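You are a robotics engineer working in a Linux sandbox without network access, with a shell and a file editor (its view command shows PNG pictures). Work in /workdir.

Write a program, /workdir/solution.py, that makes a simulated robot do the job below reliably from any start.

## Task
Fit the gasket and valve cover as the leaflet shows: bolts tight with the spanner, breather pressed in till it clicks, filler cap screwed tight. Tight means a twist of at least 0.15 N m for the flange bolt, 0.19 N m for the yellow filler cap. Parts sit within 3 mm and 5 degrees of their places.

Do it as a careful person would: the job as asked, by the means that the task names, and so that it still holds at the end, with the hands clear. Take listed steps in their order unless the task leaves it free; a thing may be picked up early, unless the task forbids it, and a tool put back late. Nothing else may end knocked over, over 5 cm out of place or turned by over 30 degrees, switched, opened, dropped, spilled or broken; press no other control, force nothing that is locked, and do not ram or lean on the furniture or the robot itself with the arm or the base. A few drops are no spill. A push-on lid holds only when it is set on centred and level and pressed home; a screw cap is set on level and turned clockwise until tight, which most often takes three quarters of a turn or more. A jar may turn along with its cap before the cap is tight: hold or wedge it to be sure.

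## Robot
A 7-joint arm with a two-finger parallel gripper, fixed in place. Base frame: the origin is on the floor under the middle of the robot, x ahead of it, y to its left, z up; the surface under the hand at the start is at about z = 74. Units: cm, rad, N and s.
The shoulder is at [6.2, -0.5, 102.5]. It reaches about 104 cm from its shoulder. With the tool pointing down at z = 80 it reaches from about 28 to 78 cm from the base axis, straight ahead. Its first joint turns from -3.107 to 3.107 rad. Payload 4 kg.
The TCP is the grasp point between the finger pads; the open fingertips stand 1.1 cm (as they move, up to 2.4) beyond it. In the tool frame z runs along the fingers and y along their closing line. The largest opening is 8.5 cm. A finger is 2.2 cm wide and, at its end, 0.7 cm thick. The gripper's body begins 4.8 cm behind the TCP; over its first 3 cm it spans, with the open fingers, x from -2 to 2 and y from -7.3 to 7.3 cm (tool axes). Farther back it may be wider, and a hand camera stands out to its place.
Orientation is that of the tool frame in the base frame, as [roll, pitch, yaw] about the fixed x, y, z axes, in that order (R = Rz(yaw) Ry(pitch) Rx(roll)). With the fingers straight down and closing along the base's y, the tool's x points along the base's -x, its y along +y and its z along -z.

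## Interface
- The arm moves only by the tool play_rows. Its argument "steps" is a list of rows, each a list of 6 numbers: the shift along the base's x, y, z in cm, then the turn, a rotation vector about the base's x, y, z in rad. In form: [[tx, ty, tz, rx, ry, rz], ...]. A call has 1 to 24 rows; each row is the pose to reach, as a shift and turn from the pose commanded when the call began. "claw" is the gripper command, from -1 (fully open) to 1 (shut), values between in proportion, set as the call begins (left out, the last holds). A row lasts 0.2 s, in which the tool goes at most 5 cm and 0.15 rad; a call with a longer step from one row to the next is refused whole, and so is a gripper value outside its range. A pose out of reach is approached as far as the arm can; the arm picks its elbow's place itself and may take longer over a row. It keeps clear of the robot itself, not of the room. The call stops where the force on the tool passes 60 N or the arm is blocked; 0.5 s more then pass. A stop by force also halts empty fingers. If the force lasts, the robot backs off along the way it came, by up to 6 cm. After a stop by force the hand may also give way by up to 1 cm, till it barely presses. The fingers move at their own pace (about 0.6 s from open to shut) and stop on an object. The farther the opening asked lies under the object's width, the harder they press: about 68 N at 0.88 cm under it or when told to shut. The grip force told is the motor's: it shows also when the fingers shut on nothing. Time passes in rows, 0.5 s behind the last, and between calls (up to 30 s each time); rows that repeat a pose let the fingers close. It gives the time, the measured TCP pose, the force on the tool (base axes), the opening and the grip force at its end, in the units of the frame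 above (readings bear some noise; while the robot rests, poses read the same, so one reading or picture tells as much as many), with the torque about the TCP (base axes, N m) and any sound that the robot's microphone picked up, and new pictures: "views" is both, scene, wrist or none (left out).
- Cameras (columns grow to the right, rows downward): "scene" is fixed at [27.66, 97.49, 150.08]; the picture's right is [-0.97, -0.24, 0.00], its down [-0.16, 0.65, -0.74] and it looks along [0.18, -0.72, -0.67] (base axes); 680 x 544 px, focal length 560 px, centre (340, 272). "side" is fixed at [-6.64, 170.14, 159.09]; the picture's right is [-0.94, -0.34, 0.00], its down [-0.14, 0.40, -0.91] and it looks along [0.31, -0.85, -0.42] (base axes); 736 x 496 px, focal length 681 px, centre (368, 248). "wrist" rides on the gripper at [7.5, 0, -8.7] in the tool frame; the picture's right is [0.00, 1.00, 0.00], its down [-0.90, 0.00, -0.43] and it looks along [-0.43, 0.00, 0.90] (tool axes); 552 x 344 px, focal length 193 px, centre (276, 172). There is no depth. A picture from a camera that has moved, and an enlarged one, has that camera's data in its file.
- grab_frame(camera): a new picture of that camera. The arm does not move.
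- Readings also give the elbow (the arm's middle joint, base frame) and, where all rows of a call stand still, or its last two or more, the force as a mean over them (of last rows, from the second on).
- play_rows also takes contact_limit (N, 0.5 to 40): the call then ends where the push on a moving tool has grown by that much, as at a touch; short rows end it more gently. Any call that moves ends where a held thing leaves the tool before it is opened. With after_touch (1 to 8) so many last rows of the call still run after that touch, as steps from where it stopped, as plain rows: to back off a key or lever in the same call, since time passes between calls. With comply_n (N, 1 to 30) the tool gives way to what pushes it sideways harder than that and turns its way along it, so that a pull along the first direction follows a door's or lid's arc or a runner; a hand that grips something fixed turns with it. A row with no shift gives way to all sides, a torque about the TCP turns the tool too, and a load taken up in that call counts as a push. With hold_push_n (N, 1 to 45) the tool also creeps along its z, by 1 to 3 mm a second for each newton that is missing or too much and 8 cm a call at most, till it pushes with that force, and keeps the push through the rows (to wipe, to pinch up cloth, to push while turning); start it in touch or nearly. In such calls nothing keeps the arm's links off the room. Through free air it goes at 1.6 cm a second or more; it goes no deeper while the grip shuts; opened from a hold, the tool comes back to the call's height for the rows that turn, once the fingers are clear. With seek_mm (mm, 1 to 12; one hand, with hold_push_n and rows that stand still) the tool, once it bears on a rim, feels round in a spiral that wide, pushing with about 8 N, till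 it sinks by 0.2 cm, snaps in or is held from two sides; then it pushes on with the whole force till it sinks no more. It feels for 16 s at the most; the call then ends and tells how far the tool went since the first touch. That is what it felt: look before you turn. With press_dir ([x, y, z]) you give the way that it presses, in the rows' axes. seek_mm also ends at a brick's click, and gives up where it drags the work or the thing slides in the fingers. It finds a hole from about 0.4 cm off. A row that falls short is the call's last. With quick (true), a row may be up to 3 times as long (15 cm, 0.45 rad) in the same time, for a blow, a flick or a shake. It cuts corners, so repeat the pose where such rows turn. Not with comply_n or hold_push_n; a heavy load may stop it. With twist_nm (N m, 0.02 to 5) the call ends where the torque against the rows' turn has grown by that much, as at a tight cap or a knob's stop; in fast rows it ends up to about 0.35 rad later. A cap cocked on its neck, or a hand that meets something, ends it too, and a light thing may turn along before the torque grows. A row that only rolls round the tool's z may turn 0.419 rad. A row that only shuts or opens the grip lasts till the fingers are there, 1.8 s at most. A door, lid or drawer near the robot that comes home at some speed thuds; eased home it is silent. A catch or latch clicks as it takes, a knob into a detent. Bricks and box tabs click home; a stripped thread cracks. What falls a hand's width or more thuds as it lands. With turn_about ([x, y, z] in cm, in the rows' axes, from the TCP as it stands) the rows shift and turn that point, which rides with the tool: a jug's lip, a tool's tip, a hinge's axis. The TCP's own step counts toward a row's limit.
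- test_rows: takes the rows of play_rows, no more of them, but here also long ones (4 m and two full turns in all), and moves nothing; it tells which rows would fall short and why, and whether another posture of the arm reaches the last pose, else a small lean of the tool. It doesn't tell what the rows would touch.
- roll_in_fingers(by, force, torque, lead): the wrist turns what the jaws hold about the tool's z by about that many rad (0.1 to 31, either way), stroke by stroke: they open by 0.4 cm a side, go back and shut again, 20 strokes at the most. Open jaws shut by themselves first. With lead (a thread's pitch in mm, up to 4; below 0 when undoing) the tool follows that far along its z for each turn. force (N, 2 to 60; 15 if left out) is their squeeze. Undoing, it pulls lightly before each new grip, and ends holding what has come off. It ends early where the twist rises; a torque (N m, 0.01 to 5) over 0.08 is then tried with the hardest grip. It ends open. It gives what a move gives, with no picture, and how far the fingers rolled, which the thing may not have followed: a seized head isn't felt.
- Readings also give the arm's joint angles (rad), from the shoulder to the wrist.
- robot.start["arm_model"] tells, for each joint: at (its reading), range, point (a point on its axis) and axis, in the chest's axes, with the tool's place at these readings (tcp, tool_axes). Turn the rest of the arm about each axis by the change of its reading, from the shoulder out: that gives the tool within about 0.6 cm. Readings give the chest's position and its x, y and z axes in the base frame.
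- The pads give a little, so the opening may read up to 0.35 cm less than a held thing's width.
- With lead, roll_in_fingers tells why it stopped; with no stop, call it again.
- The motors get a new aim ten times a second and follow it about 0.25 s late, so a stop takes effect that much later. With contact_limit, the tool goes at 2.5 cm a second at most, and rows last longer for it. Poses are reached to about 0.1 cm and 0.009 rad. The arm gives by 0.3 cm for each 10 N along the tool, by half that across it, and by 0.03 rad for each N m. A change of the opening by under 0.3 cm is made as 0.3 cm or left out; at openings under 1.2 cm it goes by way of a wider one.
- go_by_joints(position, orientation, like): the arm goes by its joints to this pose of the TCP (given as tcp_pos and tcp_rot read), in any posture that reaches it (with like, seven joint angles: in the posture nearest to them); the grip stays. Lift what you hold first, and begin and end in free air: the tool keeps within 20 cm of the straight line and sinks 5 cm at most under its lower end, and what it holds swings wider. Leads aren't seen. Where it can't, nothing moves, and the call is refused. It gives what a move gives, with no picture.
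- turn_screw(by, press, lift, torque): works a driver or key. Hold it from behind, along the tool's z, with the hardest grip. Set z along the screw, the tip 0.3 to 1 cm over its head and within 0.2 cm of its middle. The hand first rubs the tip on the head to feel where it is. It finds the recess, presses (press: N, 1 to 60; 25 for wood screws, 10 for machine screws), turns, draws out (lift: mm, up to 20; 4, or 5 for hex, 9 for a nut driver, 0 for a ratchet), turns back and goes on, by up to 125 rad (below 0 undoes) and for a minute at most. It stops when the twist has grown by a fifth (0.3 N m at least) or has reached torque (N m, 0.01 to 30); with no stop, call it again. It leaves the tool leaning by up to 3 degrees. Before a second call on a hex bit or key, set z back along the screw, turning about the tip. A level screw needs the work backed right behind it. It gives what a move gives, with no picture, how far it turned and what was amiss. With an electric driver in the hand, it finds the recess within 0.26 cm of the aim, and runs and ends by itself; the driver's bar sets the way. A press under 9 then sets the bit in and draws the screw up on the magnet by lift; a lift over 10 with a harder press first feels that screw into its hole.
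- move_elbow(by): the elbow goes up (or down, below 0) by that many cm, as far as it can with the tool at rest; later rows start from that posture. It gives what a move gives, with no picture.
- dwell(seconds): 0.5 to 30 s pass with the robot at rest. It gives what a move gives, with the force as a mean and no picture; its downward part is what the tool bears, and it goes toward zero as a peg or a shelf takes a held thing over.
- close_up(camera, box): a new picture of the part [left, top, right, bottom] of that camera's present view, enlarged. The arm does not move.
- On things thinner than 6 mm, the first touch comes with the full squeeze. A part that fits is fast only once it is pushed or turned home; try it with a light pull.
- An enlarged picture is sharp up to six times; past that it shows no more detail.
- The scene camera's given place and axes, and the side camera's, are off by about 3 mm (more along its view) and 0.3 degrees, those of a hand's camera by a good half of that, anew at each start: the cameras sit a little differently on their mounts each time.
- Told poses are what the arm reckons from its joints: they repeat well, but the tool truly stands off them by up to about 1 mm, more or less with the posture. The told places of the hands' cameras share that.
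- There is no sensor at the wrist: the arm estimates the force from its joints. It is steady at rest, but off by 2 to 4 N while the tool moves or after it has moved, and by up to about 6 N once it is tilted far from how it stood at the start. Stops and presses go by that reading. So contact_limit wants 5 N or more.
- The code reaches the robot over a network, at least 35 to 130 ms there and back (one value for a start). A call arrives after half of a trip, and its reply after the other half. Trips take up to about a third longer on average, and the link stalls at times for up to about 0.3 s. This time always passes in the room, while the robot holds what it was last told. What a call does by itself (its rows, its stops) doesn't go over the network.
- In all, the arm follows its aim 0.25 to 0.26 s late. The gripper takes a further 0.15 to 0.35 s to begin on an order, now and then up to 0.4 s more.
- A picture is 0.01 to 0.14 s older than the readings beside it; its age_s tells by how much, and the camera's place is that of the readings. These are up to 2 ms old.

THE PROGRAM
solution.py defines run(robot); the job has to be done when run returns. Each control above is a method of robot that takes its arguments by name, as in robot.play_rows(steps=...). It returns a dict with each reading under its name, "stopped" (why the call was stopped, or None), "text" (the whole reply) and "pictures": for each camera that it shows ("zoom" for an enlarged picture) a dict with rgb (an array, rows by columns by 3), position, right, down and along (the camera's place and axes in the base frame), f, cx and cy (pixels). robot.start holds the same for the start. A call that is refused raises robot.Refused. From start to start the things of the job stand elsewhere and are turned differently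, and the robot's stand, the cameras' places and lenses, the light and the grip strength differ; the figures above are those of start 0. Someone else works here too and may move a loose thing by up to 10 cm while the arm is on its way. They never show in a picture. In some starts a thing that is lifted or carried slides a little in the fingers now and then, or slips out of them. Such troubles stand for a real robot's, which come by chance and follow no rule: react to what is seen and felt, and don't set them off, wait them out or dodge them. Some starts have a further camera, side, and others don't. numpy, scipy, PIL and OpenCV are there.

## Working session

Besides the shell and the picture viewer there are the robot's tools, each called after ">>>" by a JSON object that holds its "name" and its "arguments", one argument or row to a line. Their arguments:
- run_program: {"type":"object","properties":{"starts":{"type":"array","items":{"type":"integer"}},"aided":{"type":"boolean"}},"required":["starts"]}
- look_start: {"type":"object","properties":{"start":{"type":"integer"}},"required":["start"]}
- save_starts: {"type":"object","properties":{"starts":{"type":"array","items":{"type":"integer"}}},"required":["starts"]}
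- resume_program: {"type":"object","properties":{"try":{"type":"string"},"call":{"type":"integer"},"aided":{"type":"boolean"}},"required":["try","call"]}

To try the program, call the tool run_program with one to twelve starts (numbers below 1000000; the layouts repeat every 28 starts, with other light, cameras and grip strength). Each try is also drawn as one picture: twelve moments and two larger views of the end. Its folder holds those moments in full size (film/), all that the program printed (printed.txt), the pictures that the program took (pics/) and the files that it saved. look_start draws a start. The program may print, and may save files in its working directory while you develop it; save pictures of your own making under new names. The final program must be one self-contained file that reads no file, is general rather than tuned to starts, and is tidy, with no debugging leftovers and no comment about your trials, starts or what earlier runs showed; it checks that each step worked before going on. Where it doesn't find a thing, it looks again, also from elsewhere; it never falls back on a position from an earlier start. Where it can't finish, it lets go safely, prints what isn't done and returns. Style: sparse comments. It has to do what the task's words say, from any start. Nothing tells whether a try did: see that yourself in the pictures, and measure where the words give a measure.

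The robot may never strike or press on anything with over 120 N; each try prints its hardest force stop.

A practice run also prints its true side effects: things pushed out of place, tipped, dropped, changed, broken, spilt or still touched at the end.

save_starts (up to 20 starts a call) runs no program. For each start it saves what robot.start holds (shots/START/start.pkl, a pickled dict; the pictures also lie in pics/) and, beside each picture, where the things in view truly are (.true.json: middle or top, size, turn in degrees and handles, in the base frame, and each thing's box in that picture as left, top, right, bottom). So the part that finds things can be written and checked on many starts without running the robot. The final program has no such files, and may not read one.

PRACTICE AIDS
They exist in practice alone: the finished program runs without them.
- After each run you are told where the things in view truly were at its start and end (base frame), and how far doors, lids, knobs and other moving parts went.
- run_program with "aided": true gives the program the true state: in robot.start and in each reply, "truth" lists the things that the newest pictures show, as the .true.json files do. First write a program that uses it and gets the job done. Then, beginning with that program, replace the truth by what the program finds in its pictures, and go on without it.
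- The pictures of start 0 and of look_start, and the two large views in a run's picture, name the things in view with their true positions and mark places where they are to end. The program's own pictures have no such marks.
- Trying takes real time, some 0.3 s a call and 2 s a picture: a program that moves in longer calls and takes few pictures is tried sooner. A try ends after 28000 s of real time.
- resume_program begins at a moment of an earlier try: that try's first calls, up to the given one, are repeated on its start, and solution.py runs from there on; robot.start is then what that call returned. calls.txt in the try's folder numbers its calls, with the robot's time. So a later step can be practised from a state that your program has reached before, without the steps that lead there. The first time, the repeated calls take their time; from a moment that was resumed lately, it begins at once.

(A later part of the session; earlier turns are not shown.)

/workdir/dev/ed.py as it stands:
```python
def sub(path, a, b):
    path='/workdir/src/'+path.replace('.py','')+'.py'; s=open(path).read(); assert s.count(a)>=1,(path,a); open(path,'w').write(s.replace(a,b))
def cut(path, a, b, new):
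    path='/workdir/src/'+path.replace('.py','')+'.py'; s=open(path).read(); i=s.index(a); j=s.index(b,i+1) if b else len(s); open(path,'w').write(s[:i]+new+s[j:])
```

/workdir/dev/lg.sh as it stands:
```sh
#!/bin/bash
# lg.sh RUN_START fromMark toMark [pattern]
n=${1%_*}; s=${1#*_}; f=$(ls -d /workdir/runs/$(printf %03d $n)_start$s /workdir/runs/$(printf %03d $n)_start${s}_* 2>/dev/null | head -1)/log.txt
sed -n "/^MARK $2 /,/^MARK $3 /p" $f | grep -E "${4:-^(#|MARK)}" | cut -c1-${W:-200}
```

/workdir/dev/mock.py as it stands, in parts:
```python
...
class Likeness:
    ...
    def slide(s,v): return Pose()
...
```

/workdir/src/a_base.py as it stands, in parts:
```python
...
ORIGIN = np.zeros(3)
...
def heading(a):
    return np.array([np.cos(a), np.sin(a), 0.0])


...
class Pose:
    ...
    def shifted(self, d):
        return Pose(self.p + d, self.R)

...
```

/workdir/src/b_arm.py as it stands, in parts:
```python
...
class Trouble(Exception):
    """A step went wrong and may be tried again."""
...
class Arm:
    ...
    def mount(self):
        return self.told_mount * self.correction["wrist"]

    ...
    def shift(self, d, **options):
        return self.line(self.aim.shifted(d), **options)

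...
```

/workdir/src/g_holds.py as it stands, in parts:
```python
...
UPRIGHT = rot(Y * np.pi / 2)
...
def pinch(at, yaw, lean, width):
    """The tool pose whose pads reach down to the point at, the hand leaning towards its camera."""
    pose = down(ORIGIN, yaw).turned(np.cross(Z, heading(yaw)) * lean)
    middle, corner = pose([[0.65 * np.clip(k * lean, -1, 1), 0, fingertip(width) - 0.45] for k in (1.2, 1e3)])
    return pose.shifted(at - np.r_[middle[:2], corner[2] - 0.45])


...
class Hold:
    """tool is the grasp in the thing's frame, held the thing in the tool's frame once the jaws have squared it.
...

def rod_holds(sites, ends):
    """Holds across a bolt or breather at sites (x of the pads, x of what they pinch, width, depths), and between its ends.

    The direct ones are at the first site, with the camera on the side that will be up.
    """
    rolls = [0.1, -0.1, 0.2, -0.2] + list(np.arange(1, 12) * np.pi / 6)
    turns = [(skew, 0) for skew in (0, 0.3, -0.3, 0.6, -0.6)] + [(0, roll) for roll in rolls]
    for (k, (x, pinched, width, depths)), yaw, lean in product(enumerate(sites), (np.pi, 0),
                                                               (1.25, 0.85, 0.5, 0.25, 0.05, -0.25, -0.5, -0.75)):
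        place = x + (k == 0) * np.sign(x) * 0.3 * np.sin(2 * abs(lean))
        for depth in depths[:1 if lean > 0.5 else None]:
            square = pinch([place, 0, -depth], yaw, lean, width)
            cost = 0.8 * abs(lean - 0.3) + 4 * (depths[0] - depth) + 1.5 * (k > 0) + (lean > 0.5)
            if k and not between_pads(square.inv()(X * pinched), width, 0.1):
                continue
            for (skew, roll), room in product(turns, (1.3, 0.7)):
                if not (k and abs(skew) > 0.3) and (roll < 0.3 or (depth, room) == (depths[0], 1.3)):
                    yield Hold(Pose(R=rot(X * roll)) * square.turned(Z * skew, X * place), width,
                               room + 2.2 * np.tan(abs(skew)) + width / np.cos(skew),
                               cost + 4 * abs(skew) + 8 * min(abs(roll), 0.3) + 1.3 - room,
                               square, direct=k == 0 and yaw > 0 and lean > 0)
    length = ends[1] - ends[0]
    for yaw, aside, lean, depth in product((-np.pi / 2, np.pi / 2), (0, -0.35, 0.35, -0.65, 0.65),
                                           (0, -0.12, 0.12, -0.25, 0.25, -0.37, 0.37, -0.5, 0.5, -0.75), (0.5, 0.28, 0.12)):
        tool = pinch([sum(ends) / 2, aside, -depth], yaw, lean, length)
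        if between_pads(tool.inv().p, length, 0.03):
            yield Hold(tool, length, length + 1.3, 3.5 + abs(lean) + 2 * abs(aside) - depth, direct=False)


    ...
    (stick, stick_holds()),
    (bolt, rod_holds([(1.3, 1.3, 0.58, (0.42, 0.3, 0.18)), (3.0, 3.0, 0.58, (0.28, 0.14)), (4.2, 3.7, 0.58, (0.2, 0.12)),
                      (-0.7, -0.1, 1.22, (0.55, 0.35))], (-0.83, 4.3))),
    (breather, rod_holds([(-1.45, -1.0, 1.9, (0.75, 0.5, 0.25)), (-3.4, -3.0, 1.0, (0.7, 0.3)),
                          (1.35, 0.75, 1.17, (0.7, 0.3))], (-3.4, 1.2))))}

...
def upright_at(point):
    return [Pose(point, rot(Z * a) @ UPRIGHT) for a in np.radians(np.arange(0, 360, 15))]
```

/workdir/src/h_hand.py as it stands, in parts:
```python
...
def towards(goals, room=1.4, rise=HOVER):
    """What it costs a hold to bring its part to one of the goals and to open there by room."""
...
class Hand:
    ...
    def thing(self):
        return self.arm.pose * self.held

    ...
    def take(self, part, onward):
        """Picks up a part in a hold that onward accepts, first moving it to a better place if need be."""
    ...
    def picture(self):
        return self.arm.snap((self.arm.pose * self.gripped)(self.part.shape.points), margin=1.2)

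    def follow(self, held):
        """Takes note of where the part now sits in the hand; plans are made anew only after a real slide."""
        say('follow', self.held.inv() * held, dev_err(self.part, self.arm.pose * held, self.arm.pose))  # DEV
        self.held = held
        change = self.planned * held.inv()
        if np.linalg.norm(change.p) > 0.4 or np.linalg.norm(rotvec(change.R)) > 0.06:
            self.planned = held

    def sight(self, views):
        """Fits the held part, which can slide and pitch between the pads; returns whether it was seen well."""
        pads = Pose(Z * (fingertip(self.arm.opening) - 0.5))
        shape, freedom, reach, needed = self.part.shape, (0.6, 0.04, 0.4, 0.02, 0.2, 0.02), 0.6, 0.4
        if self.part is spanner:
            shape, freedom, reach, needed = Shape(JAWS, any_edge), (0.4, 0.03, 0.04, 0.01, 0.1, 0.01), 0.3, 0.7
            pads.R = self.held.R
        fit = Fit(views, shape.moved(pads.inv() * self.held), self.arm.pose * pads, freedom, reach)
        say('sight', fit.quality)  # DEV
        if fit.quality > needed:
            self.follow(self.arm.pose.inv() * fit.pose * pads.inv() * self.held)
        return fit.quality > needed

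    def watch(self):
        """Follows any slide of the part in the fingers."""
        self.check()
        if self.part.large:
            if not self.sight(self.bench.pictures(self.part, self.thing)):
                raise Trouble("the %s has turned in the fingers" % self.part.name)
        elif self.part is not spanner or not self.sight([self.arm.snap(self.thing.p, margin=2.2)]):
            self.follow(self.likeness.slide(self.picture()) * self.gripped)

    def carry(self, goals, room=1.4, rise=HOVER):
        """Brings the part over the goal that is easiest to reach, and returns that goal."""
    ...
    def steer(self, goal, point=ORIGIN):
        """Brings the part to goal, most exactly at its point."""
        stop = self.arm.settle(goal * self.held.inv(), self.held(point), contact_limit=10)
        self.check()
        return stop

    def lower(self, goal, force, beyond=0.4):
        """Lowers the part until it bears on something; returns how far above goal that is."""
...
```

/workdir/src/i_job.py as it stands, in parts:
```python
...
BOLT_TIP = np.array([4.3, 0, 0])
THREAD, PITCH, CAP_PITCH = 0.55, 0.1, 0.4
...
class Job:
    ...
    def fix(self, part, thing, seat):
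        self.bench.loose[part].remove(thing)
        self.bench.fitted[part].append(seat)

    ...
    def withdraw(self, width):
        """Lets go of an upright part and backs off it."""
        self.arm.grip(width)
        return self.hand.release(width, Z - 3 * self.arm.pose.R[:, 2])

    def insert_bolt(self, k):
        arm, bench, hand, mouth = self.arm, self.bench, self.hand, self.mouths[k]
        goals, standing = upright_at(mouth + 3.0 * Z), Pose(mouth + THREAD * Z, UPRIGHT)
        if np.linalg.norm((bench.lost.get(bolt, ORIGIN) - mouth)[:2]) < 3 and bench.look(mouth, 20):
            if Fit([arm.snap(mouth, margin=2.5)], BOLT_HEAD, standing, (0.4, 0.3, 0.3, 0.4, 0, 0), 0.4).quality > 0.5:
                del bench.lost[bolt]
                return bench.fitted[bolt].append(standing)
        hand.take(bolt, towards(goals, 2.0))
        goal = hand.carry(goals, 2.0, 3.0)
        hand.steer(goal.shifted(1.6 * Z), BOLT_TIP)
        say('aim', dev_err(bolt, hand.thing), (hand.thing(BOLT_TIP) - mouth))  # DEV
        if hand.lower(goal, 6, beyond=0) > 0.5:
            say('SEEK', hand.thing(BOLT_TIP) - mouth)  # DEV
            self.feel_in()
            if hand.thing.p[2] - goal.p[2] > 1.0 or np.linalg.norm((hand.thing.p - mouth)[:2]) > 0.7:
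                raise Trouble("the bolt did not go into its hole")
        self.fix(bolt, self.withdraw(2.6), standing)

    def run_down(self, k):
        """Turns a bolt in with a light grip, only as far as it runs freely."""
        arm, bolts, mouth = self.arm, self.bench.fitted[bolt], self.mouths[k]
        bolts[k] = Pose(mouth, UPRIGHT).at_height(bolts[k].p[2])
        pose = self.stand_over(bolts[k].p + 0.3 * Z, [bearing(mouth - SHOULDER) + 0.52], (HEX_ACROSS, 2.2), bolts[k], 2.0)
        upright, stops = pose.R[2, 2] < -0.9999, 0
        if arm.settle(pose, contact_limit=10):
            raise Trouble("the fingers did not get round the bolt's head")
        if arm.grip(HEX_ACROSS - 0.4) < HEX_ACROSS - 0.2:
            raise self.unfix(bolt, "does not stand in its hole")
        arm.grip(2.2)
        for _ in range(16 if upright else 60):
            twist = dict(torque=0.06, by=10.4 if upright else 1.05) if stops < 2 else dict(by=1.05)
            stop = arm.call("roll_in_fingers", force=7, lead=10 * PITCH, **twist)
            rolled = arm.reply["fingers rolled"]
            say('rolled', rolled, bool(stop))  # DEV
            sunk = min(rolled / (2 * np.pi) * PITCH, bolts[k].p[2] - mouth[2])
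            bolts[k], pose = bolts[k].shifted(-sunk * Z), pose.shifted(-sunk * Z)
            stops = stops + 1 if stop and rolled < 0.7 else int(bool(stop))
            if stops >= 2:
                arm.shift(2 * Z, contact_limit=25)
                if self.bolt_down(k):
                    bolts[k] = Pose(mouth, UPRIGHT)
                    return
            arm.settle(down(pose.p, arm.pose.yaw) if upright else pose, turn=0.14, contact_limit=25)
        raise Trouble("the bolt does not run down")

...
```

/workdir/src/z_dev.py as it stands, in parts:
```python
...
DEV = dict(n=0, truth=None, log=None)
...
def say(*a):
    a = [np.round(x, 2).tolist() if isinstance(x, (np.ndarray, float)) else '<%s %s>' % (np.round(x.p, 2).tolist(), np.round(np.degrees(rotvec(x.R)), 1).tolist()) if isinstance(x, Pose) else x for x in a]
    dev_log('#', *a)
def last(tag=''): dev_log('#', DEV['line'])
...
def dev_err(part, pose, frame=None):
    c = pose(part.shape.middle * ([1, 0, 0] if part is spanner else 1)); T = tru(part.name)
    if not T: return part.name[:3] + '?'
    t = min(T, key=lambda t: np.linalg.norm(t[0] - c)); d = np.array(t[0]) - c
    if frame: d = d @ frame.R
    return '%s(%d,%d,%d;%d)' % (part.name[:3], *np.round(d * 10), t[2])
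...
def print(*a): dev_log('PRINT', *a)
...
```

```bash
cd /workdir; sed -n '/^class Shape/,$p' src/c_fit.py; sed -n '/^class Likeness/,/^[a-z]/p' src/e_see.py src/c_match.py
```

```text
class Shape:
    """Convex pieces that stand out by cue, and the rims of holes that stand out by rim_cue."""

    def __init__(self, pieces=(), cue=None, rims=(), rim_cue=None):
        self.pieces, self.cue, self.rims, self.rim_cue = list(pieces), cue, list(rims), rim_cue
        self.points = np.vstack(self.pieces + self.rims)
        self.middle = (self.points.min(0) + self.points.max(0)) / 2

    def placed(self, pose):
        return [pose(piece) for piece in self.pieces]

    def moved(self, pose):
        return Shape(self.placed(pose), self.cue, [pose(rim) for rim in self.rims], self.rim_cue)


def shadow(view, pieces, grow=0):
    """The part of the picture that convex pieces cover."""
    mask = np.zeros(view.rgb.shape[:2], np.uint8)
    for piece in pieces:
        uv = np.clip(view.project(piece), -2e4, 2e4)
        cv2.fillConvexPoly(mask, cv2.convexHull(np.round(uv * 16).astype(np.int32)), 1, shift=4)
    return cv2.dilate(mask, np.ones((2 * grow + 1,) * 2, np.uint8)) > 0


def sample(image, uv):
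    """Values of a picture at a grid of places, which has two axes before the last."""
    uv = uv.astype(np.float32)
    return cv2.remap(image, uv[..., 0], uv[..., 1], cv2.INTER_LINEAR, borderMode=cv2.BORDER_REPLICATE)


def lookup(mask, uv):
    at = np.clip(np.round(uv), 0, np.array(mask.shape[1::-1]) - 1).astype(int)
    return mask[at[..., 1], at[..., 0]]


def outline(view, pose, pieces):
    """Points on the outline of the pieces, and the outward normals in the picture."""
    points, normals = [], []
    for piece in pieces:
        uv = view.project(pose(piece))
        loop = cv2.convexHull(uv.astype(np.float32), returnPoints=False)[:, 0]
        loop = np.r_[loop, loop[0]]
        sides = np.diff(uv[loop], axis=0)
        run = np.r_[0, np.cumsum(np.linalg.norm(sides, axis=1) + 1e-9)]
        n = int(np.clip(run[-1] / 4, 14, 300))
        at = (np.arange(n) + 0.5) * run[-1] / n
        points.append(np.column_stack([np.interp(at, run, piece[loop, k]) for k in range(3)]))
        normals.append(unit(sides[np.searchsorted(run, at) - 1][:, ::-1] * [1, -1] + 1e-9))
    points, normals = np.vstack(points), np.vstack(normals)
    uv, body = view.project(pose(points)), shadow(view, [pose(piece) for piece in pieces])
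    keep = view.inside(uv, 2) & ~lookup(body, uv + 2 * normals) & ~lookup(body, uv + 4 * normals)
    return points[keep], normals[keep]


class Edges:
    """Where a picture shows an edge near each outline point."""

    def __init__(self, view, image, pose, pieces, reach, hidden):
        points, normals = outline(view, pose, pieces)
        keep = ~lookup(hidden, view.project(pose(points)))
        self.view, self.points, self.normals = view, points[keep], normals[keep]
        self.found, self.weight, self.scale = np.zeros((0, 2)), np.zeros(0), 1.0
        if not keep.any():
            return
        world = pose(self.points)
        uv = view.project(world)
        self.scale = view.f / np.median((world - view.pose.p) @ view.pose.R[:, 2])
        span = float(np.clip(reach * self.scale, 2.5, 60))
        side = self.normals[:, None, ::-1] * [1, -1]

        def across(picture, middle, along):
            line = middle[:, None] + along[:, None] * self.normals[:, None]
            return sum(sample(picture, line + k * side).astype(np.float32) for k in (-1.5, -0.5, 0.5, 1.5)) / 4

        along = np.arange(-np.ceil(span) - 3, np.ceil(span) + 3.1, 0.5)
        profile = across(image, uv, along)
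        fall, drop = (profile[:, 6 - k:len(along) - 6 - k] - profile[:, 6 + k:len(along) - 6 + k] for k in (2, 5))
        if profile.ndim == 3:
            fall, drop = np.linalg.norm(fall, axis=2), np.linalg.norm(drop, axis=2)
        along, fall = along[7:-7], fall + 0.5 * drop
        peak = (fall[:, 1:-1] >= fall[:, :-2]) & (fall[:, 1:-1] > fall[:, 2:])
        liking = peak * np.sqrt(np.maximum(fall[:, 1:-1], 0)) * np.exp(-0.4 * (along / span) ** 2)
        rows, best = np.arange(len(uv)), liking.argmax(1)
        self.found = uv + along[best, None] * self.normals
        self.weight = np.clip(drop[rows, best + 1], 0, 1) ** 2 * (liking.max(1) > 0)

        # The edge lies where half of the outer colour is mixed in, whatever the shading inside.
        colours = across(view.rgb, self.found, np.arange(-3.25, 3.3, 0.5))
        inner, outer = colours[:, :2].mean(1), colours[:, -2:].mean(1)
        tone = unit(inner + 3)
        axis = outer - inner - 0.95 * tone * np.sum((outer - inner) * tone, 1, keepdims=True)
        mix = np.einsum("nkc,nc->nk", colours - inner[:, None], axis)
        mix /= np.sum((outer - inner) * axis, 1, keepdims=True) + 1e-3
        self.found += np.clip(3.5 - 0.5 * np.clip(mix, 0, 1).sum(1, keepdims=True), -1.5, 1.5) * self.normals

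    def misses(self, pose):
        return np.sum((self.view.project(pose(self.points)) - self.found) * self.normals, 1)


def nudge(x):
    return Pose(x[:3], rot(x[3:]))


class Fit:
    """The pose of a shape in some views; freedom is how far it may be off along and round its own axes.

    quality is the share of the outline that lies on an edge.
    """

    def __init__(self, views, shape, guess, freedom, reach=0.5, hiding=(), finest=0.05):
        freedom = np.array(freedom, float)
        free = np.flatnonzero(freedom)
        layers = []
        for view in views:
            hidden = shadow(view, list(hiding) + finger_pieces(view.opening, view.tool), 4)
            if shape.cue is finger_cue:
                hidden[:] = False
            layers += [(view, cue(view.rgb).astype(np.float32), pieces, hidden)
                       for cue, pieces in ((shape.cue, shape.pieces), (shape.rim_cue, shape.rims)) if cue]
        x = np.zeros(6)
        for r in np.geomspace(reach, finest, 6):
            self.edges = [Edges(view, image, guess * nudge(x), pieces, r, hidden)
                          for view, image, pieces, hidden in layers]
            weight = np.concatenate([e.weight for e in self.edges])
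            spread = np.concatenate([np.full(len(e.weight), max(0.3 * r * e.scale, 0.5)) for e in self.edges])
            for _ in range(4):
                miss = self.misses(guess * nudge(x)) / spread
                J = np.column_stack([(self.misses(guess * nudge(x + 1e-4 * np.eye(6)[k])) / spread - miss) / 1e-4
                                     for k in free])
                w = 0.25 * weight / (1 + miss ** 2 / 2) ** 2
                stiff = freedom[free] ** -2.0
                x[free] -= np.linalg.solve(J.T @ (w[:, None] * J) + np.diag(stiff), J.T @ (w * miss) + stiff * x[free])
        self.pose = guess * nudge(x)
        on_edge = (np.abs(self.misses(self.pose)) < 2.5 * spread) & (weight > 0.2)
        self.quality = on_edge.sum() / max(len(on_edge), 20)
        dev_fit(self, views)  # DEV

    def misses(self, pose):
        return np.concatenate([e.misses(pose) for e in self.edges])


def spot(view, shape, rest, cue, area, hiding=(), count=1):
    """Likely poses of a shape that lies as rest says, anywhere in area (frame, half sizes), best first."""
    frame, half = area
    pieces = shape.placed(rest)
    low, high = np.vstack(pieces).min(0), np.vstack(pieces).max(0)
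    middle, size = (low + high) / 2, np.linalg.norm((high - low)[:2])
    step = 0.25 if size > 20 else 0.1
    frame = frame.at_height(middle[2] + 0.2 * (high[2] - low[2]))
    xs, ys = (np.arange(-round(h / step), round(h / step) + 1) * step for h in half)
    uv = view.project(frame(np.stack(np.meshgrid(xs, ys, [0]), -1)[:, :, 0]))
    image = cue(view.rgb) * ~shadow(view, list(hiding) + finger_pieces(view.opening, view.tool), 2)
    plan = sample(image.astype(np.float32), uv) * view.inside(uv)
    n = int(size / 2 / step) + 7
    angles = np.arange(0, 2 * np.pi, min(0.17, 4 * step / size))
    best, turn = np.full(plan.shape, -1.0), np.zeros(plan.shape)
    for angle in angles:
        body = np.zeros((2 * n + 1,) * 2, np.uint8)
        for piece in pieces:
            xy = ((piece - middle) @ rot(Z * angle).T)[:, :2] / step + n
            cv2.fillConvexPoly(body, cv2.convexHull(np.round(xy * 16).astype(np.int32)), 1, shift=4)
        ring = cv2.dilate(body, cv2.getStructuringElement(cv2.MORPH_ELLIPSE, (11, 11))) - body
        score = cv2.filter2D(plan, -1, body / body.sum() - ring / ring.sum(), borderType=cv2.BORDER_CONSTANT)
        turn[score > best], best = angle, np.maximum(best, score)
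    found = []
    for _ in range(count):
        _, score, _, (col, row) = cv2.minMaxLoc(best)
        pose = frame * flat([xs[col], ys[row], middle[2] - frame.p[2]], turn[row, col]) * Pose(-middle) * rest
        found.append((score, pose))
        xy = ((np.vstack(pieces) - middle) @ rot(Z * turn[row, col]).T)[:, :2] / step + (col, row)
        cv2.fillConvexPoly(best, cv2.convexHull(np.round(xy).astype(np.int32)), -1)
    return found
class Likeness:
    """The edges that a held thing showed the hand camera when it was gripped."""

    def __init__(self, view, pieces):
        field = edge_field(view.rgb)
        uv = np.argwhere(shadow(view, pieces, 10) & (np.linalg.norm(field, axis=2) > 0.55))[:, ::-1]
        uv = DICE.permutation(uv)[:2500]
        depth = surface(view, pieces, uv, 0.15)
        keep = depth < surface(view, finger_pieces(view.opening, view.tool), uv, 0.08)
        self.pads = Pose(Z * (fingertip(view.opening) - 0.5))
        self.points = (view.tool * self.pads).inv()(view.pose.p + view.ray(uv[keep]) * depth[keep, None])
        self.edges = field[uv[keep, 1], uv[keep, 0]]

    def slide(self, view):
        """How the thing has moved in the tool's frame since then."""
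        frame, loose = view.tool * self.pads, np.array([0.5, 0.04, 0.25, 0.01, 0.2, 0.01])

        def score(field, n, rows):
            seen = sample(field, view.project(frame(posed(rows, self.points[:n]))))
            return (seen * self.edges[:n]).mean((1, 2)) / (1 + 0.01 * ((rows / loose) ** 2).sum(1))

        rough, fine = partial(score, edge_field(view.rgb, 3), 250), partial(score, edge_field(view.rgb), 1200)
        still = np.zeros((1, 6))
        rows = breed(rough, DICE.normal(size=(3000, 6)) * loose, loose / 6, 5)
        best = breed(fine, np.vstack([rows, still]), loose / 12, 12, 12, 8)[:1]
        ends = frame(posed(np.vstack([still, best]), self.points)) - view.pose.p
        shown = np.linalg.norm(np.cross(unit(ends[0]), ends[1]), axis=1).max()
        self.gain, self.best = shown, best[0]  # DEV
        return self.pads * nudge(best[0] * (shown > 0.13)) * self.pads.inv()
```

```bash
cd /workdir; cat runs/02[4-9]*/log.txt runs/032*/log.txt | grep "^# follow.*bol" | python3 -c "
import sys,re,numpy as np
A=np.array([[float(x) for x in re.findall(r'-?\d+\.\d+',l)[:6]] for l in sys.stdin]);print(len(A))
print(A[(np.linalg.norm(A[:,:3],axis=1)>0.15)|(np.abs(A[:,3:]).max(1)>3)].tolist())"; cat runs/02[4-7]*/log.txt runs/032*/log.txt | grep "^PRINT.*slipped" | sed 's/.*: //' | sort | uniq -c; cat runs/02[4-7]*/log.txt runs/032*/log.txt | grep "^# grasp" | awk '{print $3}' | sort | uniq -c; grep -c INJECT runs/02[4-7]*/log.txt | grep -v ":0" | tr '\n' ' '
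```

```text
236
[[0.18, 0.02, -0.06, -0.1, -3.0, 0.3], [0.19, -0.03, -0.35, 0.1, -10.1, -0.1], [0.17, 0.0, -0.16, 0.1, 2.5, -0.0], [0.16, 0.05, -0.05, 0.1, -1.7, -0.3], [-0.12, 0.0, -0.24, -0.0, 13.6, 0.0], [0.0, -0.12, 0.1, -11.2, 0.6, -0.7], [0.01, -0.03, 0.05, -0.2, -3.3, -0.1], [0.08, -0.09, -0.27, -0.4, -1.4, 0.7]]
     24 the bolt slipped out of the fingers
      2 the breather slipped out of the fingers
      1 the cover slipped out of the fingers
      2 the filler cap slipped out of the fingers
      8 the gasket slipped out of the fingers
     10 the spanner slipped out of the fingers
    233 bolt
     44 breather
     97 cover
     38 filler
     79 gasket
     79 spanner
runs/025_start1/log.txt:12 runs/025_start15/log.txt:12 runs/025_start18/log.txt:12 runs/025_start19/log.txt:12 runs/025_start20/log.txt:12 runs/025_start21/log.txt:12 runs/025_start22/log.txt:12 runs/025_start23/log.txt:12 runs/025_start24/log.txt:12 runs/025_start3/log.txt:10 runs/025_start6/log.txt:12 runs/025_start7/log.txt:12 runs/027_start28/log.txt:4 runs/027_start35/log.txt:2 runs/027_start41/log.txt:2 runs/027_start42/log.txt:4 runs/027_start44/log.txt:4 runs/027_start46/log.txt:8 runs/027_start49/log.txt:2 runs/027_start50/log.txt:2 
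```

```bash
cd /workdir; cp -r src src_v6; cat > /tmp/e.py <<'E'
exec(open('/workdir/dev/ed.py').read())
sub('g_holds.py','''def rod_holds(sites, ends):
    """Holds across a bolt or breather at sites (x of the pads, x of what they pinch, width, depths), and between its ends.

    The direct ones are at the first site, with the camera on the side that will be up.
    """''','''def flange_holds():
    """Holds that leave a bolt's shank free, so that it can be let down onto its thread instead of dropped."""
    for (lean, x), depth, room in product(((0.1, -0.5), (0.25, -0.45), (0.4, -0.38), (0.52, -0.33), (0.64, -0.3)),
                                          (0.64, 0.54), (1.3, 0.7)):
        yield Hold(pinch([x, 0, -depth], np.pi, lean, 1.25), 1.25, 1.25 + room, 2 * lean + 10 * (0.64 - depth) + 1.3 - room)


def rod_holds(sites, ends, direct):
    """Holds across a bolt or breather at sites (x of the pads, x of what they pinch, width, depths), and between its ends.

    Any direct ones are at the first site, with the camera on the side that will be up.
    """''')
sub('g_holds.py','direct=k == 0 and yaw > 0 and lean > 0','direct and k == 0 and yaw > 0 and lean > 0')
sub('g_holds.py','''    (bolt, rod_holds([(1.3, 1.3, 0.58, (0.42, 0.3, 0.18)), (3.0, 3.0, 0.58, (0.28, 0.14)), (4.2, 3.7, 0.58, (0.2, 0.12)),
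                      (-0.7, -0.1, 1.22, (0.55, 0.35))], (-0.83, 4.3))),''','''    (bolt, [*flange_holds(), *rod_holds([(1.3, 1.3, 0.58, (0.42, 0.3, 0.18)), (3.0, 3.0, 0.58, (0.28, 0.14)),
                                         (4.2, 3.7, 0.58, (0.2, 0.12)), (-0.7, -0.1, 1.22, (0.55, 0.35))],
                                        (-0.83, 4.3), direct=False)]),''')
sub('g_holds.py','(-3.4, 1.2))))}','(-3.4, 1.2), direct=True)))}')
sub('h_hand.py','''            pads.R = self.held.R
''','''            pads.R = self.held.R
        if self.part is bolt:
            pads, freedom, reach, needed = Pose(self.held.p, self.arm.mount.R), (0.03, 0.1, 0, 0.1, 0.1, 0.1), 0.4, 0.5
''')
sub('h_hand.py','''            self.follow(self.likeness.slide(self.picture()) * self.gripped)
''','''            view = self.picture()
            self.follow(self.likeness.slide(view) * self.gripped)
            if self.part is bolt:
                self.sight([view])
''')
cut('i_job.py','''        goals, standing = upright_at(mouth + 3.0''','''        if np.linalg.norm((bench.lost''','''        goals, standing = upright_at(mouth + 1.3 * Z), Pose(mouth + THREAD * Z, UPRIGHT)
''')
cut('i_job.py','''        hand.take(bolt, towards(goals, 2.0))''','''    def run_down''','''        hand.take(bolt, towards(goals))
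        goal = hand.carry(goals)
        for aside in [ORIGIN] + [0.22 * heading(a) for a in np.arange(6) * np.pi / 3]:
            hand.steer(goal.shifted(3.3 * Z + aside), BOLT_TIP)
            hand.picture(); say('aim', dev_err(bolt, hand.thing), (hand.thing(BOLT_TIP) - mouth))  # DEV
            if hand.lower(goal, 6, beyond=0.6) < 0.5:
                say('drop', hand.thing.p - standing.p); last()  # DEV
                return self.fix(bolt, self.withdraw(hand.width + 1.4), standing)
            say('SEEK', hand.thing(BOLT_TIP) - mouth)  # DEV
            arm.shift((goal.p[2] + 3.5 - hand.thing.p[2]) * Z)
            hand.watch()
        raise Trouble("the bolt did not go into its hole")

''')
E
python3 /tmp/e.py; cat dev/ed.py; cat dev/mk.sh; grep -n "def insert_bolt" -A24 src/i_job.py | head -12; echo 'STOP = 8' > exp/bolts.py; ./build.sh exp/bolts.py 033_start90 4
```

```text
def sub(path, a, b):
    path='/workdir/src/'+path.replace('.py','')+'.py'; s=open(path).read(); assert s.count(a)>=1,(path,a); open(path,'w').write(s.replace(a,b))
def cut(path, a, b, new):
    path='/workdir/src/'+path.replace('.py','')+'.py'; s=open(path).read(); i=s.index(a); j=s.index(b,i+1) if b else len(s); open(path,'w').write(s[:i]+new+s[j:])
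#!/bin/bash
export OMP_NUM_THREADS=1 OPENBLAS_NUM_THREADS=1
L=${@:-$(seq 0 27)}
echo $L | tr ' ' '\n' | xargs -P2 -n1 python3 /workdir/dev/mock.py 2>&1 | sort -n -s -k1,1 | cut -c1-260 | head -40
118:    def insert_bolt(self, k):
119-        arm, bench, hand, mouth = self.arm, self.bench, self.hand, self.mouths[k]
120-        goals, standing = upright_at(mouth + 1.3 * Z), Pose(mouth + THREAD * Z, UPRIGHT)
121-        if np.linalg.norm((bench.lost.get(bolt, ORIGIN) - mouth)[:2]) < 3 and bench.look(mouth, 20):
122-            if Fit([arm.snap(mouth, margin=2.5)], BOLT_HEAD, standing, (0.4, 0.3, 0.3, 0.4, 0, 0), 0.4).quality > 0.5:
123-                del bench.lost[bolt]
124-                return bench.fitted[bolt].append(standing)
125-        hand.take(bolt, towards(goals))
126-        goal = hand.carry(goals)
127-        for aside in [ORIGIN] + [0.22 * heading(a) for a in np.arange(6) * np.pi / 3]:
128-            hand.steer(goal.shifted(3.3 * Z + aside), BOLT_TIP)
129-            hand.picture(); say('aim', dev_err(bolt, hand.thing), (hand.thing(BOLT_TIP) - mouth))  # DEV
runs/033_start90 MARK 4 105 put in bolt 1 cpu 41
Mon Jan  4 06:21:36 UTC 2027
```

```bash
cd /workdir; cat dev/mock.py | cut -c1-220 | head -70; time timeout 500 dev/mk.sh 0 3 6 9 19 22
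```

```text
# kinematic mock with perfect sight: tests logic and planning.  usage: mock.py layouts...
exec(open('/workdir/dev/u.py').read());src()
import time,types,traceback
VERB='-v' in sys.argv
DEV={}
def say(*a):
    if VERB or a[0] in('aside','rake') or a[0]=='swing' and a[1][0]>6: OUT.append(' '.join(str(np.round(x,2)) if isinstance(x,(float,np.ndarray)) else str(x) for x in a if not isinstance(x,Pose)))
def last(*a): pass
dev_mark=dev_picture=last
def dev_err(*a): return ''
tru=dev_err
def dev_trouble(n,t): OUT.append('TROUBLE %s: %s'%(n,t))
class Fit:
    def __init__(s,views,shape,guess,*a,**k):
        s.pose=Pose(guess.p,guess.R);s.quality=1.;s.score=1
        s.edges=[types.SimpleNamespace(view=v,misses=lambda p:np.zeros(3),scale=1,weight=np.ones(50)) for v in views]
def hexagon(view,m,*a,**k): return float(np.round(m[0]))
def lettering(*a): return .3
def coloured(*a): return 1
class Likeness:
    def __init__(s,*a): pass
    def slide(s,v): return Pose()
class Mock:
    class Refused(Exception): pass
    def __init__(s,n):
        s.start=start(n);s.q=np.array(s.start['joint angles']);s.pose=forward(s.q)[2];s.open=8.5;s.n=0;s.t=0;s.flips=0
    def rep(s,stop=None,text='',**k):
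        s.n+=1
        return dict(tcp_pos=s.pose.p,tcp_rot=Rotation.from_matrix(s.pose.R).as_euler('xyz'),opening=s.open,ft_force=[0,0,0],torque=[0,0,1.],finger_force=0,stopped=stop,text=text+' heard: snap',**{'joint angles':s.q},**k)
    def play_rows(s,steps,claw=None,**k):
        base=prev=s.job.arm.aim;assert 0<len(steps)<=24
        for r in steps:
            p=base.turned(r[3:]).shifted(r[:3]);v=rotvec(prev.R.T@p.R)
            assert np.linalg.norm(p.p-prev.p)<=5 and np.linalg.norm(v)<=(.419 if np.abs(v[:2]).max()<1e-3 else .15),'row too long'
            opts=[o for d in (0,-.01,.01,-.03,.03,-.08,.08,-.2,.2) for o in inverse(p,s.q[2]+d) if slack(o)>-.04]
            q=min(opts,key=lambda o:np.linalg.norm(o-s.q),default=None)
            if q is None or np.abs(q-s.q).max()>1.5: OUT.append('SHORT');return s.rep(text='out of reach')
            s.q,s.pose,prev=q,p,p;s.t+=.2
        if claw is not None:
            s.open=(1-claw)/2*8.5
            f=sys._getframe(3)
            if f.f_code.co_name=='grasp' and s.open<f.f_locals['hold'].width: s.open=f.f_locals['hold'].width
            elif s.open==0 and 'cap' in f.f_code.co_name: s.open=1.2
            elif f.f_code.co_name=='run_down': s.open=max(s.open,1)
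        return s.rep('torque' if 'hold_push_n' in k and 'twist_nm' in k and s.job.cap_turns>1 else None)
    def go_by_joints(s,position,orientation,like):
        s.t+=np.abs(s.q-like).max()*3+.7;s.q=np.array(like);s.pose=Pose(position,Rotation.from_euler('xyz',orientation).as_matrix());return s.rep()
    def roll_in_fingers(s,by,**k):
        f=sys._getframe(2).f_locals;left=max((f['bolts'][f['k']].p[2]-f['mouth'][2]-.02)*62.8,0)
        return s.rep('the twist rose' if left<by else None,**{'fingers rolled':min(left,by)})
def layout(n):
    f='/workdir/dev/layouts/%d.pkl'%n
    if os.path.exists(f):
        d=pickle.load(open(f,'rb'));return Pose(*d['leaflet']),{p:[Pose(*x) for x in d[p.name]] for p in PARTS}
    top=true_head(n).at_height(74);L={p:[] for p in PARTS};L[spanner]=[top*flat([-17.5,-34.3,2.03],-np.pi/2)]
    for t in truth(n):
        k=t['name'].split()[-1];c=np.array(t['centre']);y=np.radians(t['yaw']);p=dict(cover=cover,cap=cap,gasket=gasket,valve=breather,bolt=bolt).get(k)
        if p: L[p].append(flat(c*[1,1,0],y+np.pi/2*p.large)*Pose(-p.shape.middle*X)*p.rests[0])
    return top*Pose(19*X),L
def make(n):
    r=Mock(n);j=r.job=Job(r);b=j.bench;b.head=true_head(n);b.leaflet,b.loose=layout(n);b.loose[stick]=[];DEV['job']=j
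    j.arm.snap=lambda *a,**k:types.SimpleNamespace(pose=j.arm.pose*j.arm.mount,tool=j.arm.pose)
    return j
_print=print
def print(*a): pass
if __name__=='__main__':
  for n in [int(a) for a in sys.argv[1:] if a[0]!='-'] or range(28):
    OUT=[];t=time.time();j=make(n);res='ok'
    try:
        for name,step in j.steps()[2:]:
0 ok calls 355 sim 573 cpu 16 
3 ok calls 502 sim 775 cpu 51 aside cover 24 True [ 1.61 28.12  0.  ] | slow lay the cover 15 | aside bolt 24 True [-14.14 -12.36   0.66] | aside bolt 24 True [-10.61   3.07   0.66] | aside bolt 24 True [-13.42  14.21   0.66] | aside bolt 24 True [-13.58  35.6
6 ok calls 385 sim 646 cpu 35 aside bolt 24 True [-5.24 17.04  0.66] | aside bolt 24 True [ -3.22 -15.44   0.66] | slow tighten bolt 1 14
9 ok calls 503 sim 676 cpu 29 aside bolt 24 True [-18.77  23.31   0.66] | aside bolt 24 True [-10.49  12.12   0.66] | slow tighten bolt 1 13
19 ok calls 470 sim 612 cpu 26 slow tighten bolt 1 14
22 ok calls 518 sim 705 cpu 35 aside bolt 24 True [-12.72  -5.78   0.66] | aside bolt 24 True [-11.68   6.21   0.66] | aside bolt 24 True [-11.79  14.61   0.66] | slow tighten bolt 1 15
real	1m57.265s
user	3m17.327s
sys	0m0.446s
```

>>> {"name": "resume_program", "arguments": {
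  "try": "033_start90",
  "call": 105,
  "aided": true
}}

```text
start 90: the program ran to its end; ended at 1522 s after 333 calls; force stops 0; side effects: none; picture: runs/034_start90/film.png
truly, at the start (base frame, cm): cork gasket middle [51.0, -0.5, 75.5], turned -90.0 degrees; small valve cover middle [52.8, 66.0, 76.7], turned 89.0 degrees; flange bolt middle [58.5, 45.3, 74.9], turned 62.0 degrees; flange bolt middle [44.9, 47.8, 74.5], turned 93.0 degrees; flange bolt middle [50.4, 14.7, 74.5], turned -68.0 degrees; flange bolt middle [29.4, 18.1, 74.5], turned -96.0 degrees; breather valve middle [30.7, 62.8, 74.9], turned 104.0 degrees; yellow filler cap middle [39.7, 31.7, 75.7], turned 64.0 degrees; combination spanner middle [34.5, 3.0, 75.8], turned -90.0 degrees
truly, at the end (base frame, cm): cork gasket middle [51.9, 30.0, 82.0], turned -90.0 degrees; small valve cover middle [51.9, 30.0, 84.8], turned -90.0 degrees; flange bolt middle [58.4, 24.5, 83.8], turned -177.0 degrees; flange bolt middle [58.4, 35.5, 83.8], turned -91.0 degrees; flange bolt middle [45.6, 20.5, 83.8], turned 47.0 degrees; flange bolt middle [45.6, 39.5, 83.8], turned 54.0 degrees; breather valve middle [30.7, 62.8, 74.9], turned 104.0 degrees; yellow filler cap middle [39.7, 31.7, 75.7], turned 64.0 degrees; combination spanner middle [34.5, 3.0, 75.8], turned -90.0 degrees
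DONE 6 the bolt slipped out of the fingers; 7 the bolt slipped out of the fingers
```

```bash
cd /workdir; W=200 dev/lg.sh 34_90 4 99 '^(# (grasp|follow|sight|aim|drop|SEEK|TROUB|aside|[0-9])|MARK|PIC.*picture.,)' | sed "s/wrist //; s/'//g"
```

```text
MARK 4 109 put in bolt 1 cpu 1
# grasp bolt 4 0.2 2.55 <[-0.62, 0.0, 1.81] [0.0, 174.3, -0.0]>
PIC 4 [picture, grasp, take, insert_bolt]
PIC 5 [picture, watch, carry, insert_bolt]
# follow <[0.04, -0.02, -0.05] [0.0, 1.9, -0.4]> bol(0,0,-1;2)
# sight 0.93
# follow <[0.03, -0.02, 0.02] [-0.9, 0.0, 0.6]> bol(0,0,0;2)
PIC 6 [picture, insert_bolt, fit_bolt, f]
# aim bol(0,0,0;1) [-0.03, 0.05, 0.29]
# drop [0.03, 0.06, 0.13]
# 132 264.8 play {contact_limit: 6} [43.8, 39.47, 86.94] [-3.089, -1.44, -0.063] F [-0.8, 2.0, -0.6] T [0.04, -0.34, -0.11] o 1.32 61.9  
MARK 5 167 put in bolt 2 cpu 6
# aside bolt 24 True [5.5, 16.72, 0.62]
# grasp bolt 1162 3.7 3.26 <[-0.64, -0.02, 2.07] [-177.5, 26.8, 4.4]>
PIC 18 [picture, grasp, move_aside, take]
PIC 19 [picture, watch, put_down, move_aside]
# follow <[0.0, 0.0, 0.0] [0.0, 0.0, 0.0]> bol(0,-4,-2;86)
# sight 0.98
# follow <[0.0, 0.05, -0.0] [0.2, 1.6, 12.9]> bol(0,0,-2;86)
# grasp bolt 23 0.8 2.55 <[-0.85, 0.0, 1.85] [0.0, 157.1, -0.0]>
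PIC 23 [picture, grasp, take, insert_bolt]
PIC 24 [picture, watch, carry, insert_bolt]
# follow <[0.03, -0.0, -0.06] [0.1, 2.4, -0.1]> bol(0,0,0;3)
# sight 0.68
# follow <[-0.01, -0.01, -0.01] [-0.9, -0.3, 0.3]> bol(0,0,0;3)
PIC 25 [picture, insert_bolt, fit_bolt, f]
# aim bol(0,0,0;0) [-0.03, -0.03, 0.32]
# drop [0.01, -0.01, 0.5]
# 210 574.3 play {contact_limit: 6} [58.89, 22.52, 87.46] [-3.134, -1.14, 1.815] F [1.8, 2.0, -1.3] T [0.23, -0.07, 0.19] o 1.32 62.0 stopped in row 4: the force on the tool changed by as much as wa
MARK 6 231 put in bolt 3 cpu 15
# aside bolt 24 True [-3.37, -15.2, 0.66]
# grasp bolt 1277 3.88 6.43 <[1.74, -0.42, 2.04] [-111.2, 111.2, 28.4]>
PIC 29 [picture, grasp, move_aside, take]
# TROUBLE put in bolt 3 the bolt slipped out of the fingers
MARK 6r 248 put in bolt 3 cpu 19
# aside bolt 24 False [-0.14, -14.72, 0.66]
MARK stuck 260 put in bolt 3 cpu 26
# 264 845.6 play {contact_limit: 6} [53.75, 14.67, 76.91] [-2.414, -0.189, 0.204] F [1.0, 2.4, 0.0] T [-0.38, 0.21, 0.16] o 0.0 49.4 stopped in row 8: the force on the tool changed by as much as was
# 265 851.0 play {hold_push_n: 8, press_dir: [0, 0, -1], contact_limit: 25} [57.28, 11.05, 76.67] [-2.411, -0.19, 0.204] F [-1.1, 1.8, 5.1] T [-0.09, 0.07, -0.03] o 0.0 50.3  
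# aside bolt 24 True [3.34, -20.08, 0.66]
# grasp bolt 2 0.16 1.88 <[0.97, 0.0, 2.04] [0.0, 151.4, -0.0]>
PIC 38 [picture, grasp, move_aside, take]
PIC 39 [picture, watch, put_down, move_aside]
# follow <[0.0, 0.0, 0.0] [0.0, 0.0, 0.0]> bol(0,0,0;85)
# sight 0.96
# follow <[0.01, -0.02, 0.02] [8.3, 0.4, 0.4]> bol(0,0,0;85)
# grasp bolt 4 0.2 2.55 <[-0.62, 0.0, 1.81] [0.0, 174.3, -0.0]>
PIC 43 [picture, grasp, take, insert_bolt]
PIC 44 [picture, watch, carry, insert_bolt]
# follow <[0.05, -0.02, -0.0] [0.1, 3.7, -0.4]> bol(0,0,0;4)
# sight 0.91
# follow <[-0.01, -0.01, -0.0] [3.9, -0.1, 0.7]> bol(0,0,0;4)
PIC 45 [picture, watch, carry, insert_bolt]
# follow <[0.24, -0.02, 0.07] [-4.1, -0.3, -1.0]> bol(0,1,0;0)
# sight 0.87
# follow <[-0.01, -0.01, -0.01] [3.1, -0.2, 0.8]> bol(0,1,0;0)
PIC 46 [picture, watch, carry, insert_bolt]
# follow <[-0.03, 0.04, 0.04] [-3.1, 0.4, -0.7]> bol(-1,0,1;1)
# sight 0.88
# follow <[-0.01, -0.01, -0.01] [-0.2, -0.2, 0.7]> bol(-1,0,1;1)
PIC 47 [picture, insert_bolt, fit_bolt, f]
# aim bol(0,0,-1;0) [-0.04, -0.02, 0.34]
# drop [0.03, 0.07, 0.11]
# 323 974.7 play {contact_limit: 6} [44.13, 21.32, 87.11] [-3.121, -1.419, -0.556] F [-2.5, 0.6, 1.0] T [-0.08, -0.12, 0.41] o 1.32 61.5  
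MARK 7 346 put in bolt 4 cpu 35
# aside bolt 24 True [-5.51, 17.17, 0.66]
# grasp bolt 11 0.52 1.88 <[1.73, 0.0, 2.18] [178.6, 0.0, -22.4]>
PIC 51 [picture, grasp, move_aside, take]
# TROUBLE put in bolt 4 the bolt slipped out of the fingers
MARK 7r 367 put in bolt 4 cpu 39
# aside bolt 24 True [-6.17, 17.16, 0.66]
# grasp bolt 6 0.2 1.88 <[1.39, 0.0, 1.99] [179.9, 0.0, -4.5]>
PIC 58 [picture, grasp, move_aside, take]
PIC 59 [picture, watch, put_down, move_aside]
# follow <[0.0, 0.0, 0.0] [0.0, 0.0, 0.0]> bol(1,-1,0;85)
# sight 1.0
# follow <[0.01, 0.0, -0.0] [1.1, 0.2, 0.4]> bol(0,-1,0;85)
# grasp bolt 9 0.5 2.55 <[-0.74, 0.0, 1.85] [0.0, 165.7, -0.0]>
PIC 63 [picture, grasp, take, insert_bolt]
PIC 64 [picture, watch, carry, insert_bolt]
# follow <[0.03, -0.0, 0.01] [0.1, 2.8, -0.0]> bol(1,1,-1;3)
# sight 0.68
# follow <[0.01, -0.01, 0.01] [0.8, -0.1, 0.6]> bol(1,1,-1;3)
PIC 65 [picture, insert_bolt, fit_bolt, f]
# aim bol(1,0,0;0) [0.03, 0.02, 0.3]
# drop [0.01, -0.0, 0.27]
# 416 1323.5 play {contact_limit: 6} [59.32, 33.88, 87.23] [-3.115, -1.276, 2.086] F [0.0, 2.9, 0.9] T [0.19, 0.18, 0.16] o 1.32 61.5  
```

```bash
cd /workdir; python dev/pv.py 34_90 4 5 6 23 24 25 63 64 65 -c 3 -k 0.9 2>&1 | cut -c1-200; W=170 dev/lg.sh 34_90 7 7r '.' | tail -12;  W=170 dev/lg.sh 34_90 4 5 'rolled|down'
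```

```text
# grasp bolt 11 0.52 1.88 <[1.73, 0.0, 2.18] [178.6, 0.0, -22.4]>
PIC 50 wrist ['pictures', 'confirm', 'grasp', 'move_aside']
# hover <[-0.01, 0.0, -0.0] [0.0, 0.0, -0.0]> 0.95
362 1205.0 play {'contact_limit': 10} [44.71, 47.75, 76.69] [3.141, 0.339, 2.761] F [-1.0, 0.0, 0.4] T [-0.07, -0.23, -0.08] o 1.87 0.0   settle/grasp q [1.054, 0.983, -0
363 1206.6 play {'claw': 1.0} [44.71, 47.75, 76.68] [3.141, 0.339, 2.761] F [-0.9, 0.0, 0.3] T [-0.08, -0.23, -0.09] o 0.55 59.4  ['mean force: [-0.98, 0.0, 0.36]'] grip/
PIC 51 wrist ['picture', 'grasp', 'move_aside', 'take']
365 1209.0 play {'contact_limit': 25} [44.68, 47.84, 80.68] [3.141, 0.339, 2.761] F [-0.4, 0.5, 0.4] T [-0.45, -0.02, 0.01] o 0.0 49.7 stopped in row 6: the held thing le
PRINT put in bolt 4: the bolt slipped out of the fingers
# TROUBLE put in bolt 4 the bolt slipped out of the fingers
366 1210.6 play {'claw': 0.72} [44.68, 47.85, 80.7] [3.141, 0.339, 2.761] F [-0.4, 0.5, 0.3] T [-0.45, -0.02, 0.01] o 1.21 0.1  ['mean force: [-0.45, 0.53, 0.31]'] grip/l
367 1212.6 play {'contact_limit': 25} [44.73, 47.84, 83.69] [3.141, 0.339, 2.76] F [-1.2, 0.8, 0.0] T [-0.22, -0.2, -0.22] o 1.21 0.0   let_go/attempt q [1.038, 0.883, -0
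MARK 7r 367 put in bolt 4 cpu 39
152 303.0 play {'contact_limit': 10} [45.59, 39.37, 88.78] [3.14, -0.003, 1.302] F [0.5, 0.5, -1.1] T [-0.19, 0.17, -0.04] o 2.16 0.1   settle/run_down q [0.771, 0.721, -
153 304.6 play {'claw': 0.86} [45.61, 39.37, 88.77] [3.14, -0.003, 1.302] F [1.3, 0.1, -0.8] T [-0.08, 0.14, -0.08] o 1.17 27.6  ['mean force: [0.95, 0.3, -0.86]'] grip/r
154 306.0 play {'claw': 0.48} [45.56, 39.42, 88.77] [3.14, -0.003, 1.302] F [0.9, -0.4, -0.1] T [-0.18, 0.05, 0.05] o 2.2 0.1  ['mean force: [1.11, -0.39, -0.37]'] grip/r
155 351.0 roll {'force': 7, 'lead': 1.0, 'torque': 0.06, 'by': 10.4} [45.64, 39.44, 88.63] [3.141, 0.007, 0.331] F [-0.2, 1.1, -0.1] T [-0.2, -0.11, 0.04] o 1.76 0.1  ['m
# rolled 10.4 False
156 352.1 play {'contact_limit': 25} [45.49, 39.46, 88.52] [-3.138, -0.002, 0.332] F [0.3, 1.6, -0.4] T [-0.37, -0.04, -0.13] o 1.76 0.1   settle/run_down q [0.801, 0.723
157 353.1 play {} [45.63, 39.42, 88.68] [-3.138, -0.002, 0.332] F [0.8, 0.8, -0.5] T [-0.39, 0.18, -0.04] o 1.76 0.1   settle/run_down q [0.798, 0.723, 0.035, 1.323, -0.0
158 354.1 play {} [45.54, 39.34, 88.55] [-3.138, 0.0, 0.332] F [0.5, 0.9, -0.8] T [-0.25, 0.32, -0.04] o 1.76 0.0   settle/run_down q [0.798, 0.723, 0.035, 1.33, -0.03, 1
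159 400.1 roll {'force': 7, 'lead': 1.0, 'torque': 0.06, 'by': 10.4} [45.57, 39.45, 88.35] [-3.133, 0.01, -0.651] F [0.6, -1.4, -0.2] T [0.03, -0.06, -0.06] o 1.76 0.1  [
# rolled 10.4 False
160 401.1 play {'contact_limit': 25} [45.6, 39.48, 88.46] [3.14, 0.003, -0.651] F [-0.2, 0.5, -0.3] T [-0.09, -0.01, -0.27] o 1.76 0.0   settle/run_down q [0.894, 0.731, 
161 402.1 play {} [45.57, 39.42, 88.4] [3.14, 0.003, -0.651] F [0.5, 1.1, -0.8] T [-0.15, -0.05, -0.24] o 1.76 0.0   settle/run_down q [0.894, 0.731, 0.209, 1.328, -0.159
162 447.4 roll {'force': 7, 'lead': 1.0, 'torque': 0.06, 'by': 10.4} [45.61, 39.47, 88.32] [3.14, 0.009, -1.627] F [-0.2, 0.0, -0.8] T [-0.11, -0.18, -0.04] o 1.76 0.0  [
# rolled 10.4 False
163 448.4 play {'contact_limit': 25} [45.57, 39.41, 88.22] [3.14, -0.003, -1.627] F [-0.3, 0.3, -0.4] T [-0.11, 0.05, -0.08] o 1.76 0.0   settle/run_down q [1.012, 0.752,
164 473.7 roll {'force': 7, 'lead': 1.0, 'torque': 0.06, 'by': 10.4} [45.64, 39.44, 88.25] [-3.141, 0.005, 0.0] F [-0.2, 1.0, -0.6] T [-0.4, -0.1, -0.13] o 1.67 0.1 the t
# rolled 2.25 True
165 474.7 play {'contact_limit': 25} [45.55, 39.37, 88.23] [-3.141, 0.005, 0.0] F [-0.6, 0.2, -0.3] T [-0.29, -0.01, -0.17] o 1.67 0.1   settle/run_down q [0.784, 0.731, 
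166 486.0 roll {'force': 7, 'lead': 1.0, 'torque': 0.06, 'by': 10.4} [45.57, 39.46, 88.23] [3.139, 0.003, -0.103] F [-0.3, 0.3, 0.0] T [-0.18, -0.07, -0.24] o 1.56 0.0 th
# rolled 0.04 True
167 487.6 play {'contact_limit': 25} [45.52, 39.44, 90.28] [3.139, 0.002, -0.103] F [-0.5, -0.6, -1.3] T [-0.05, -0.18, -0.06] o 1.56 0.0   run_down/fit_bolt q [0.801, 0.
```

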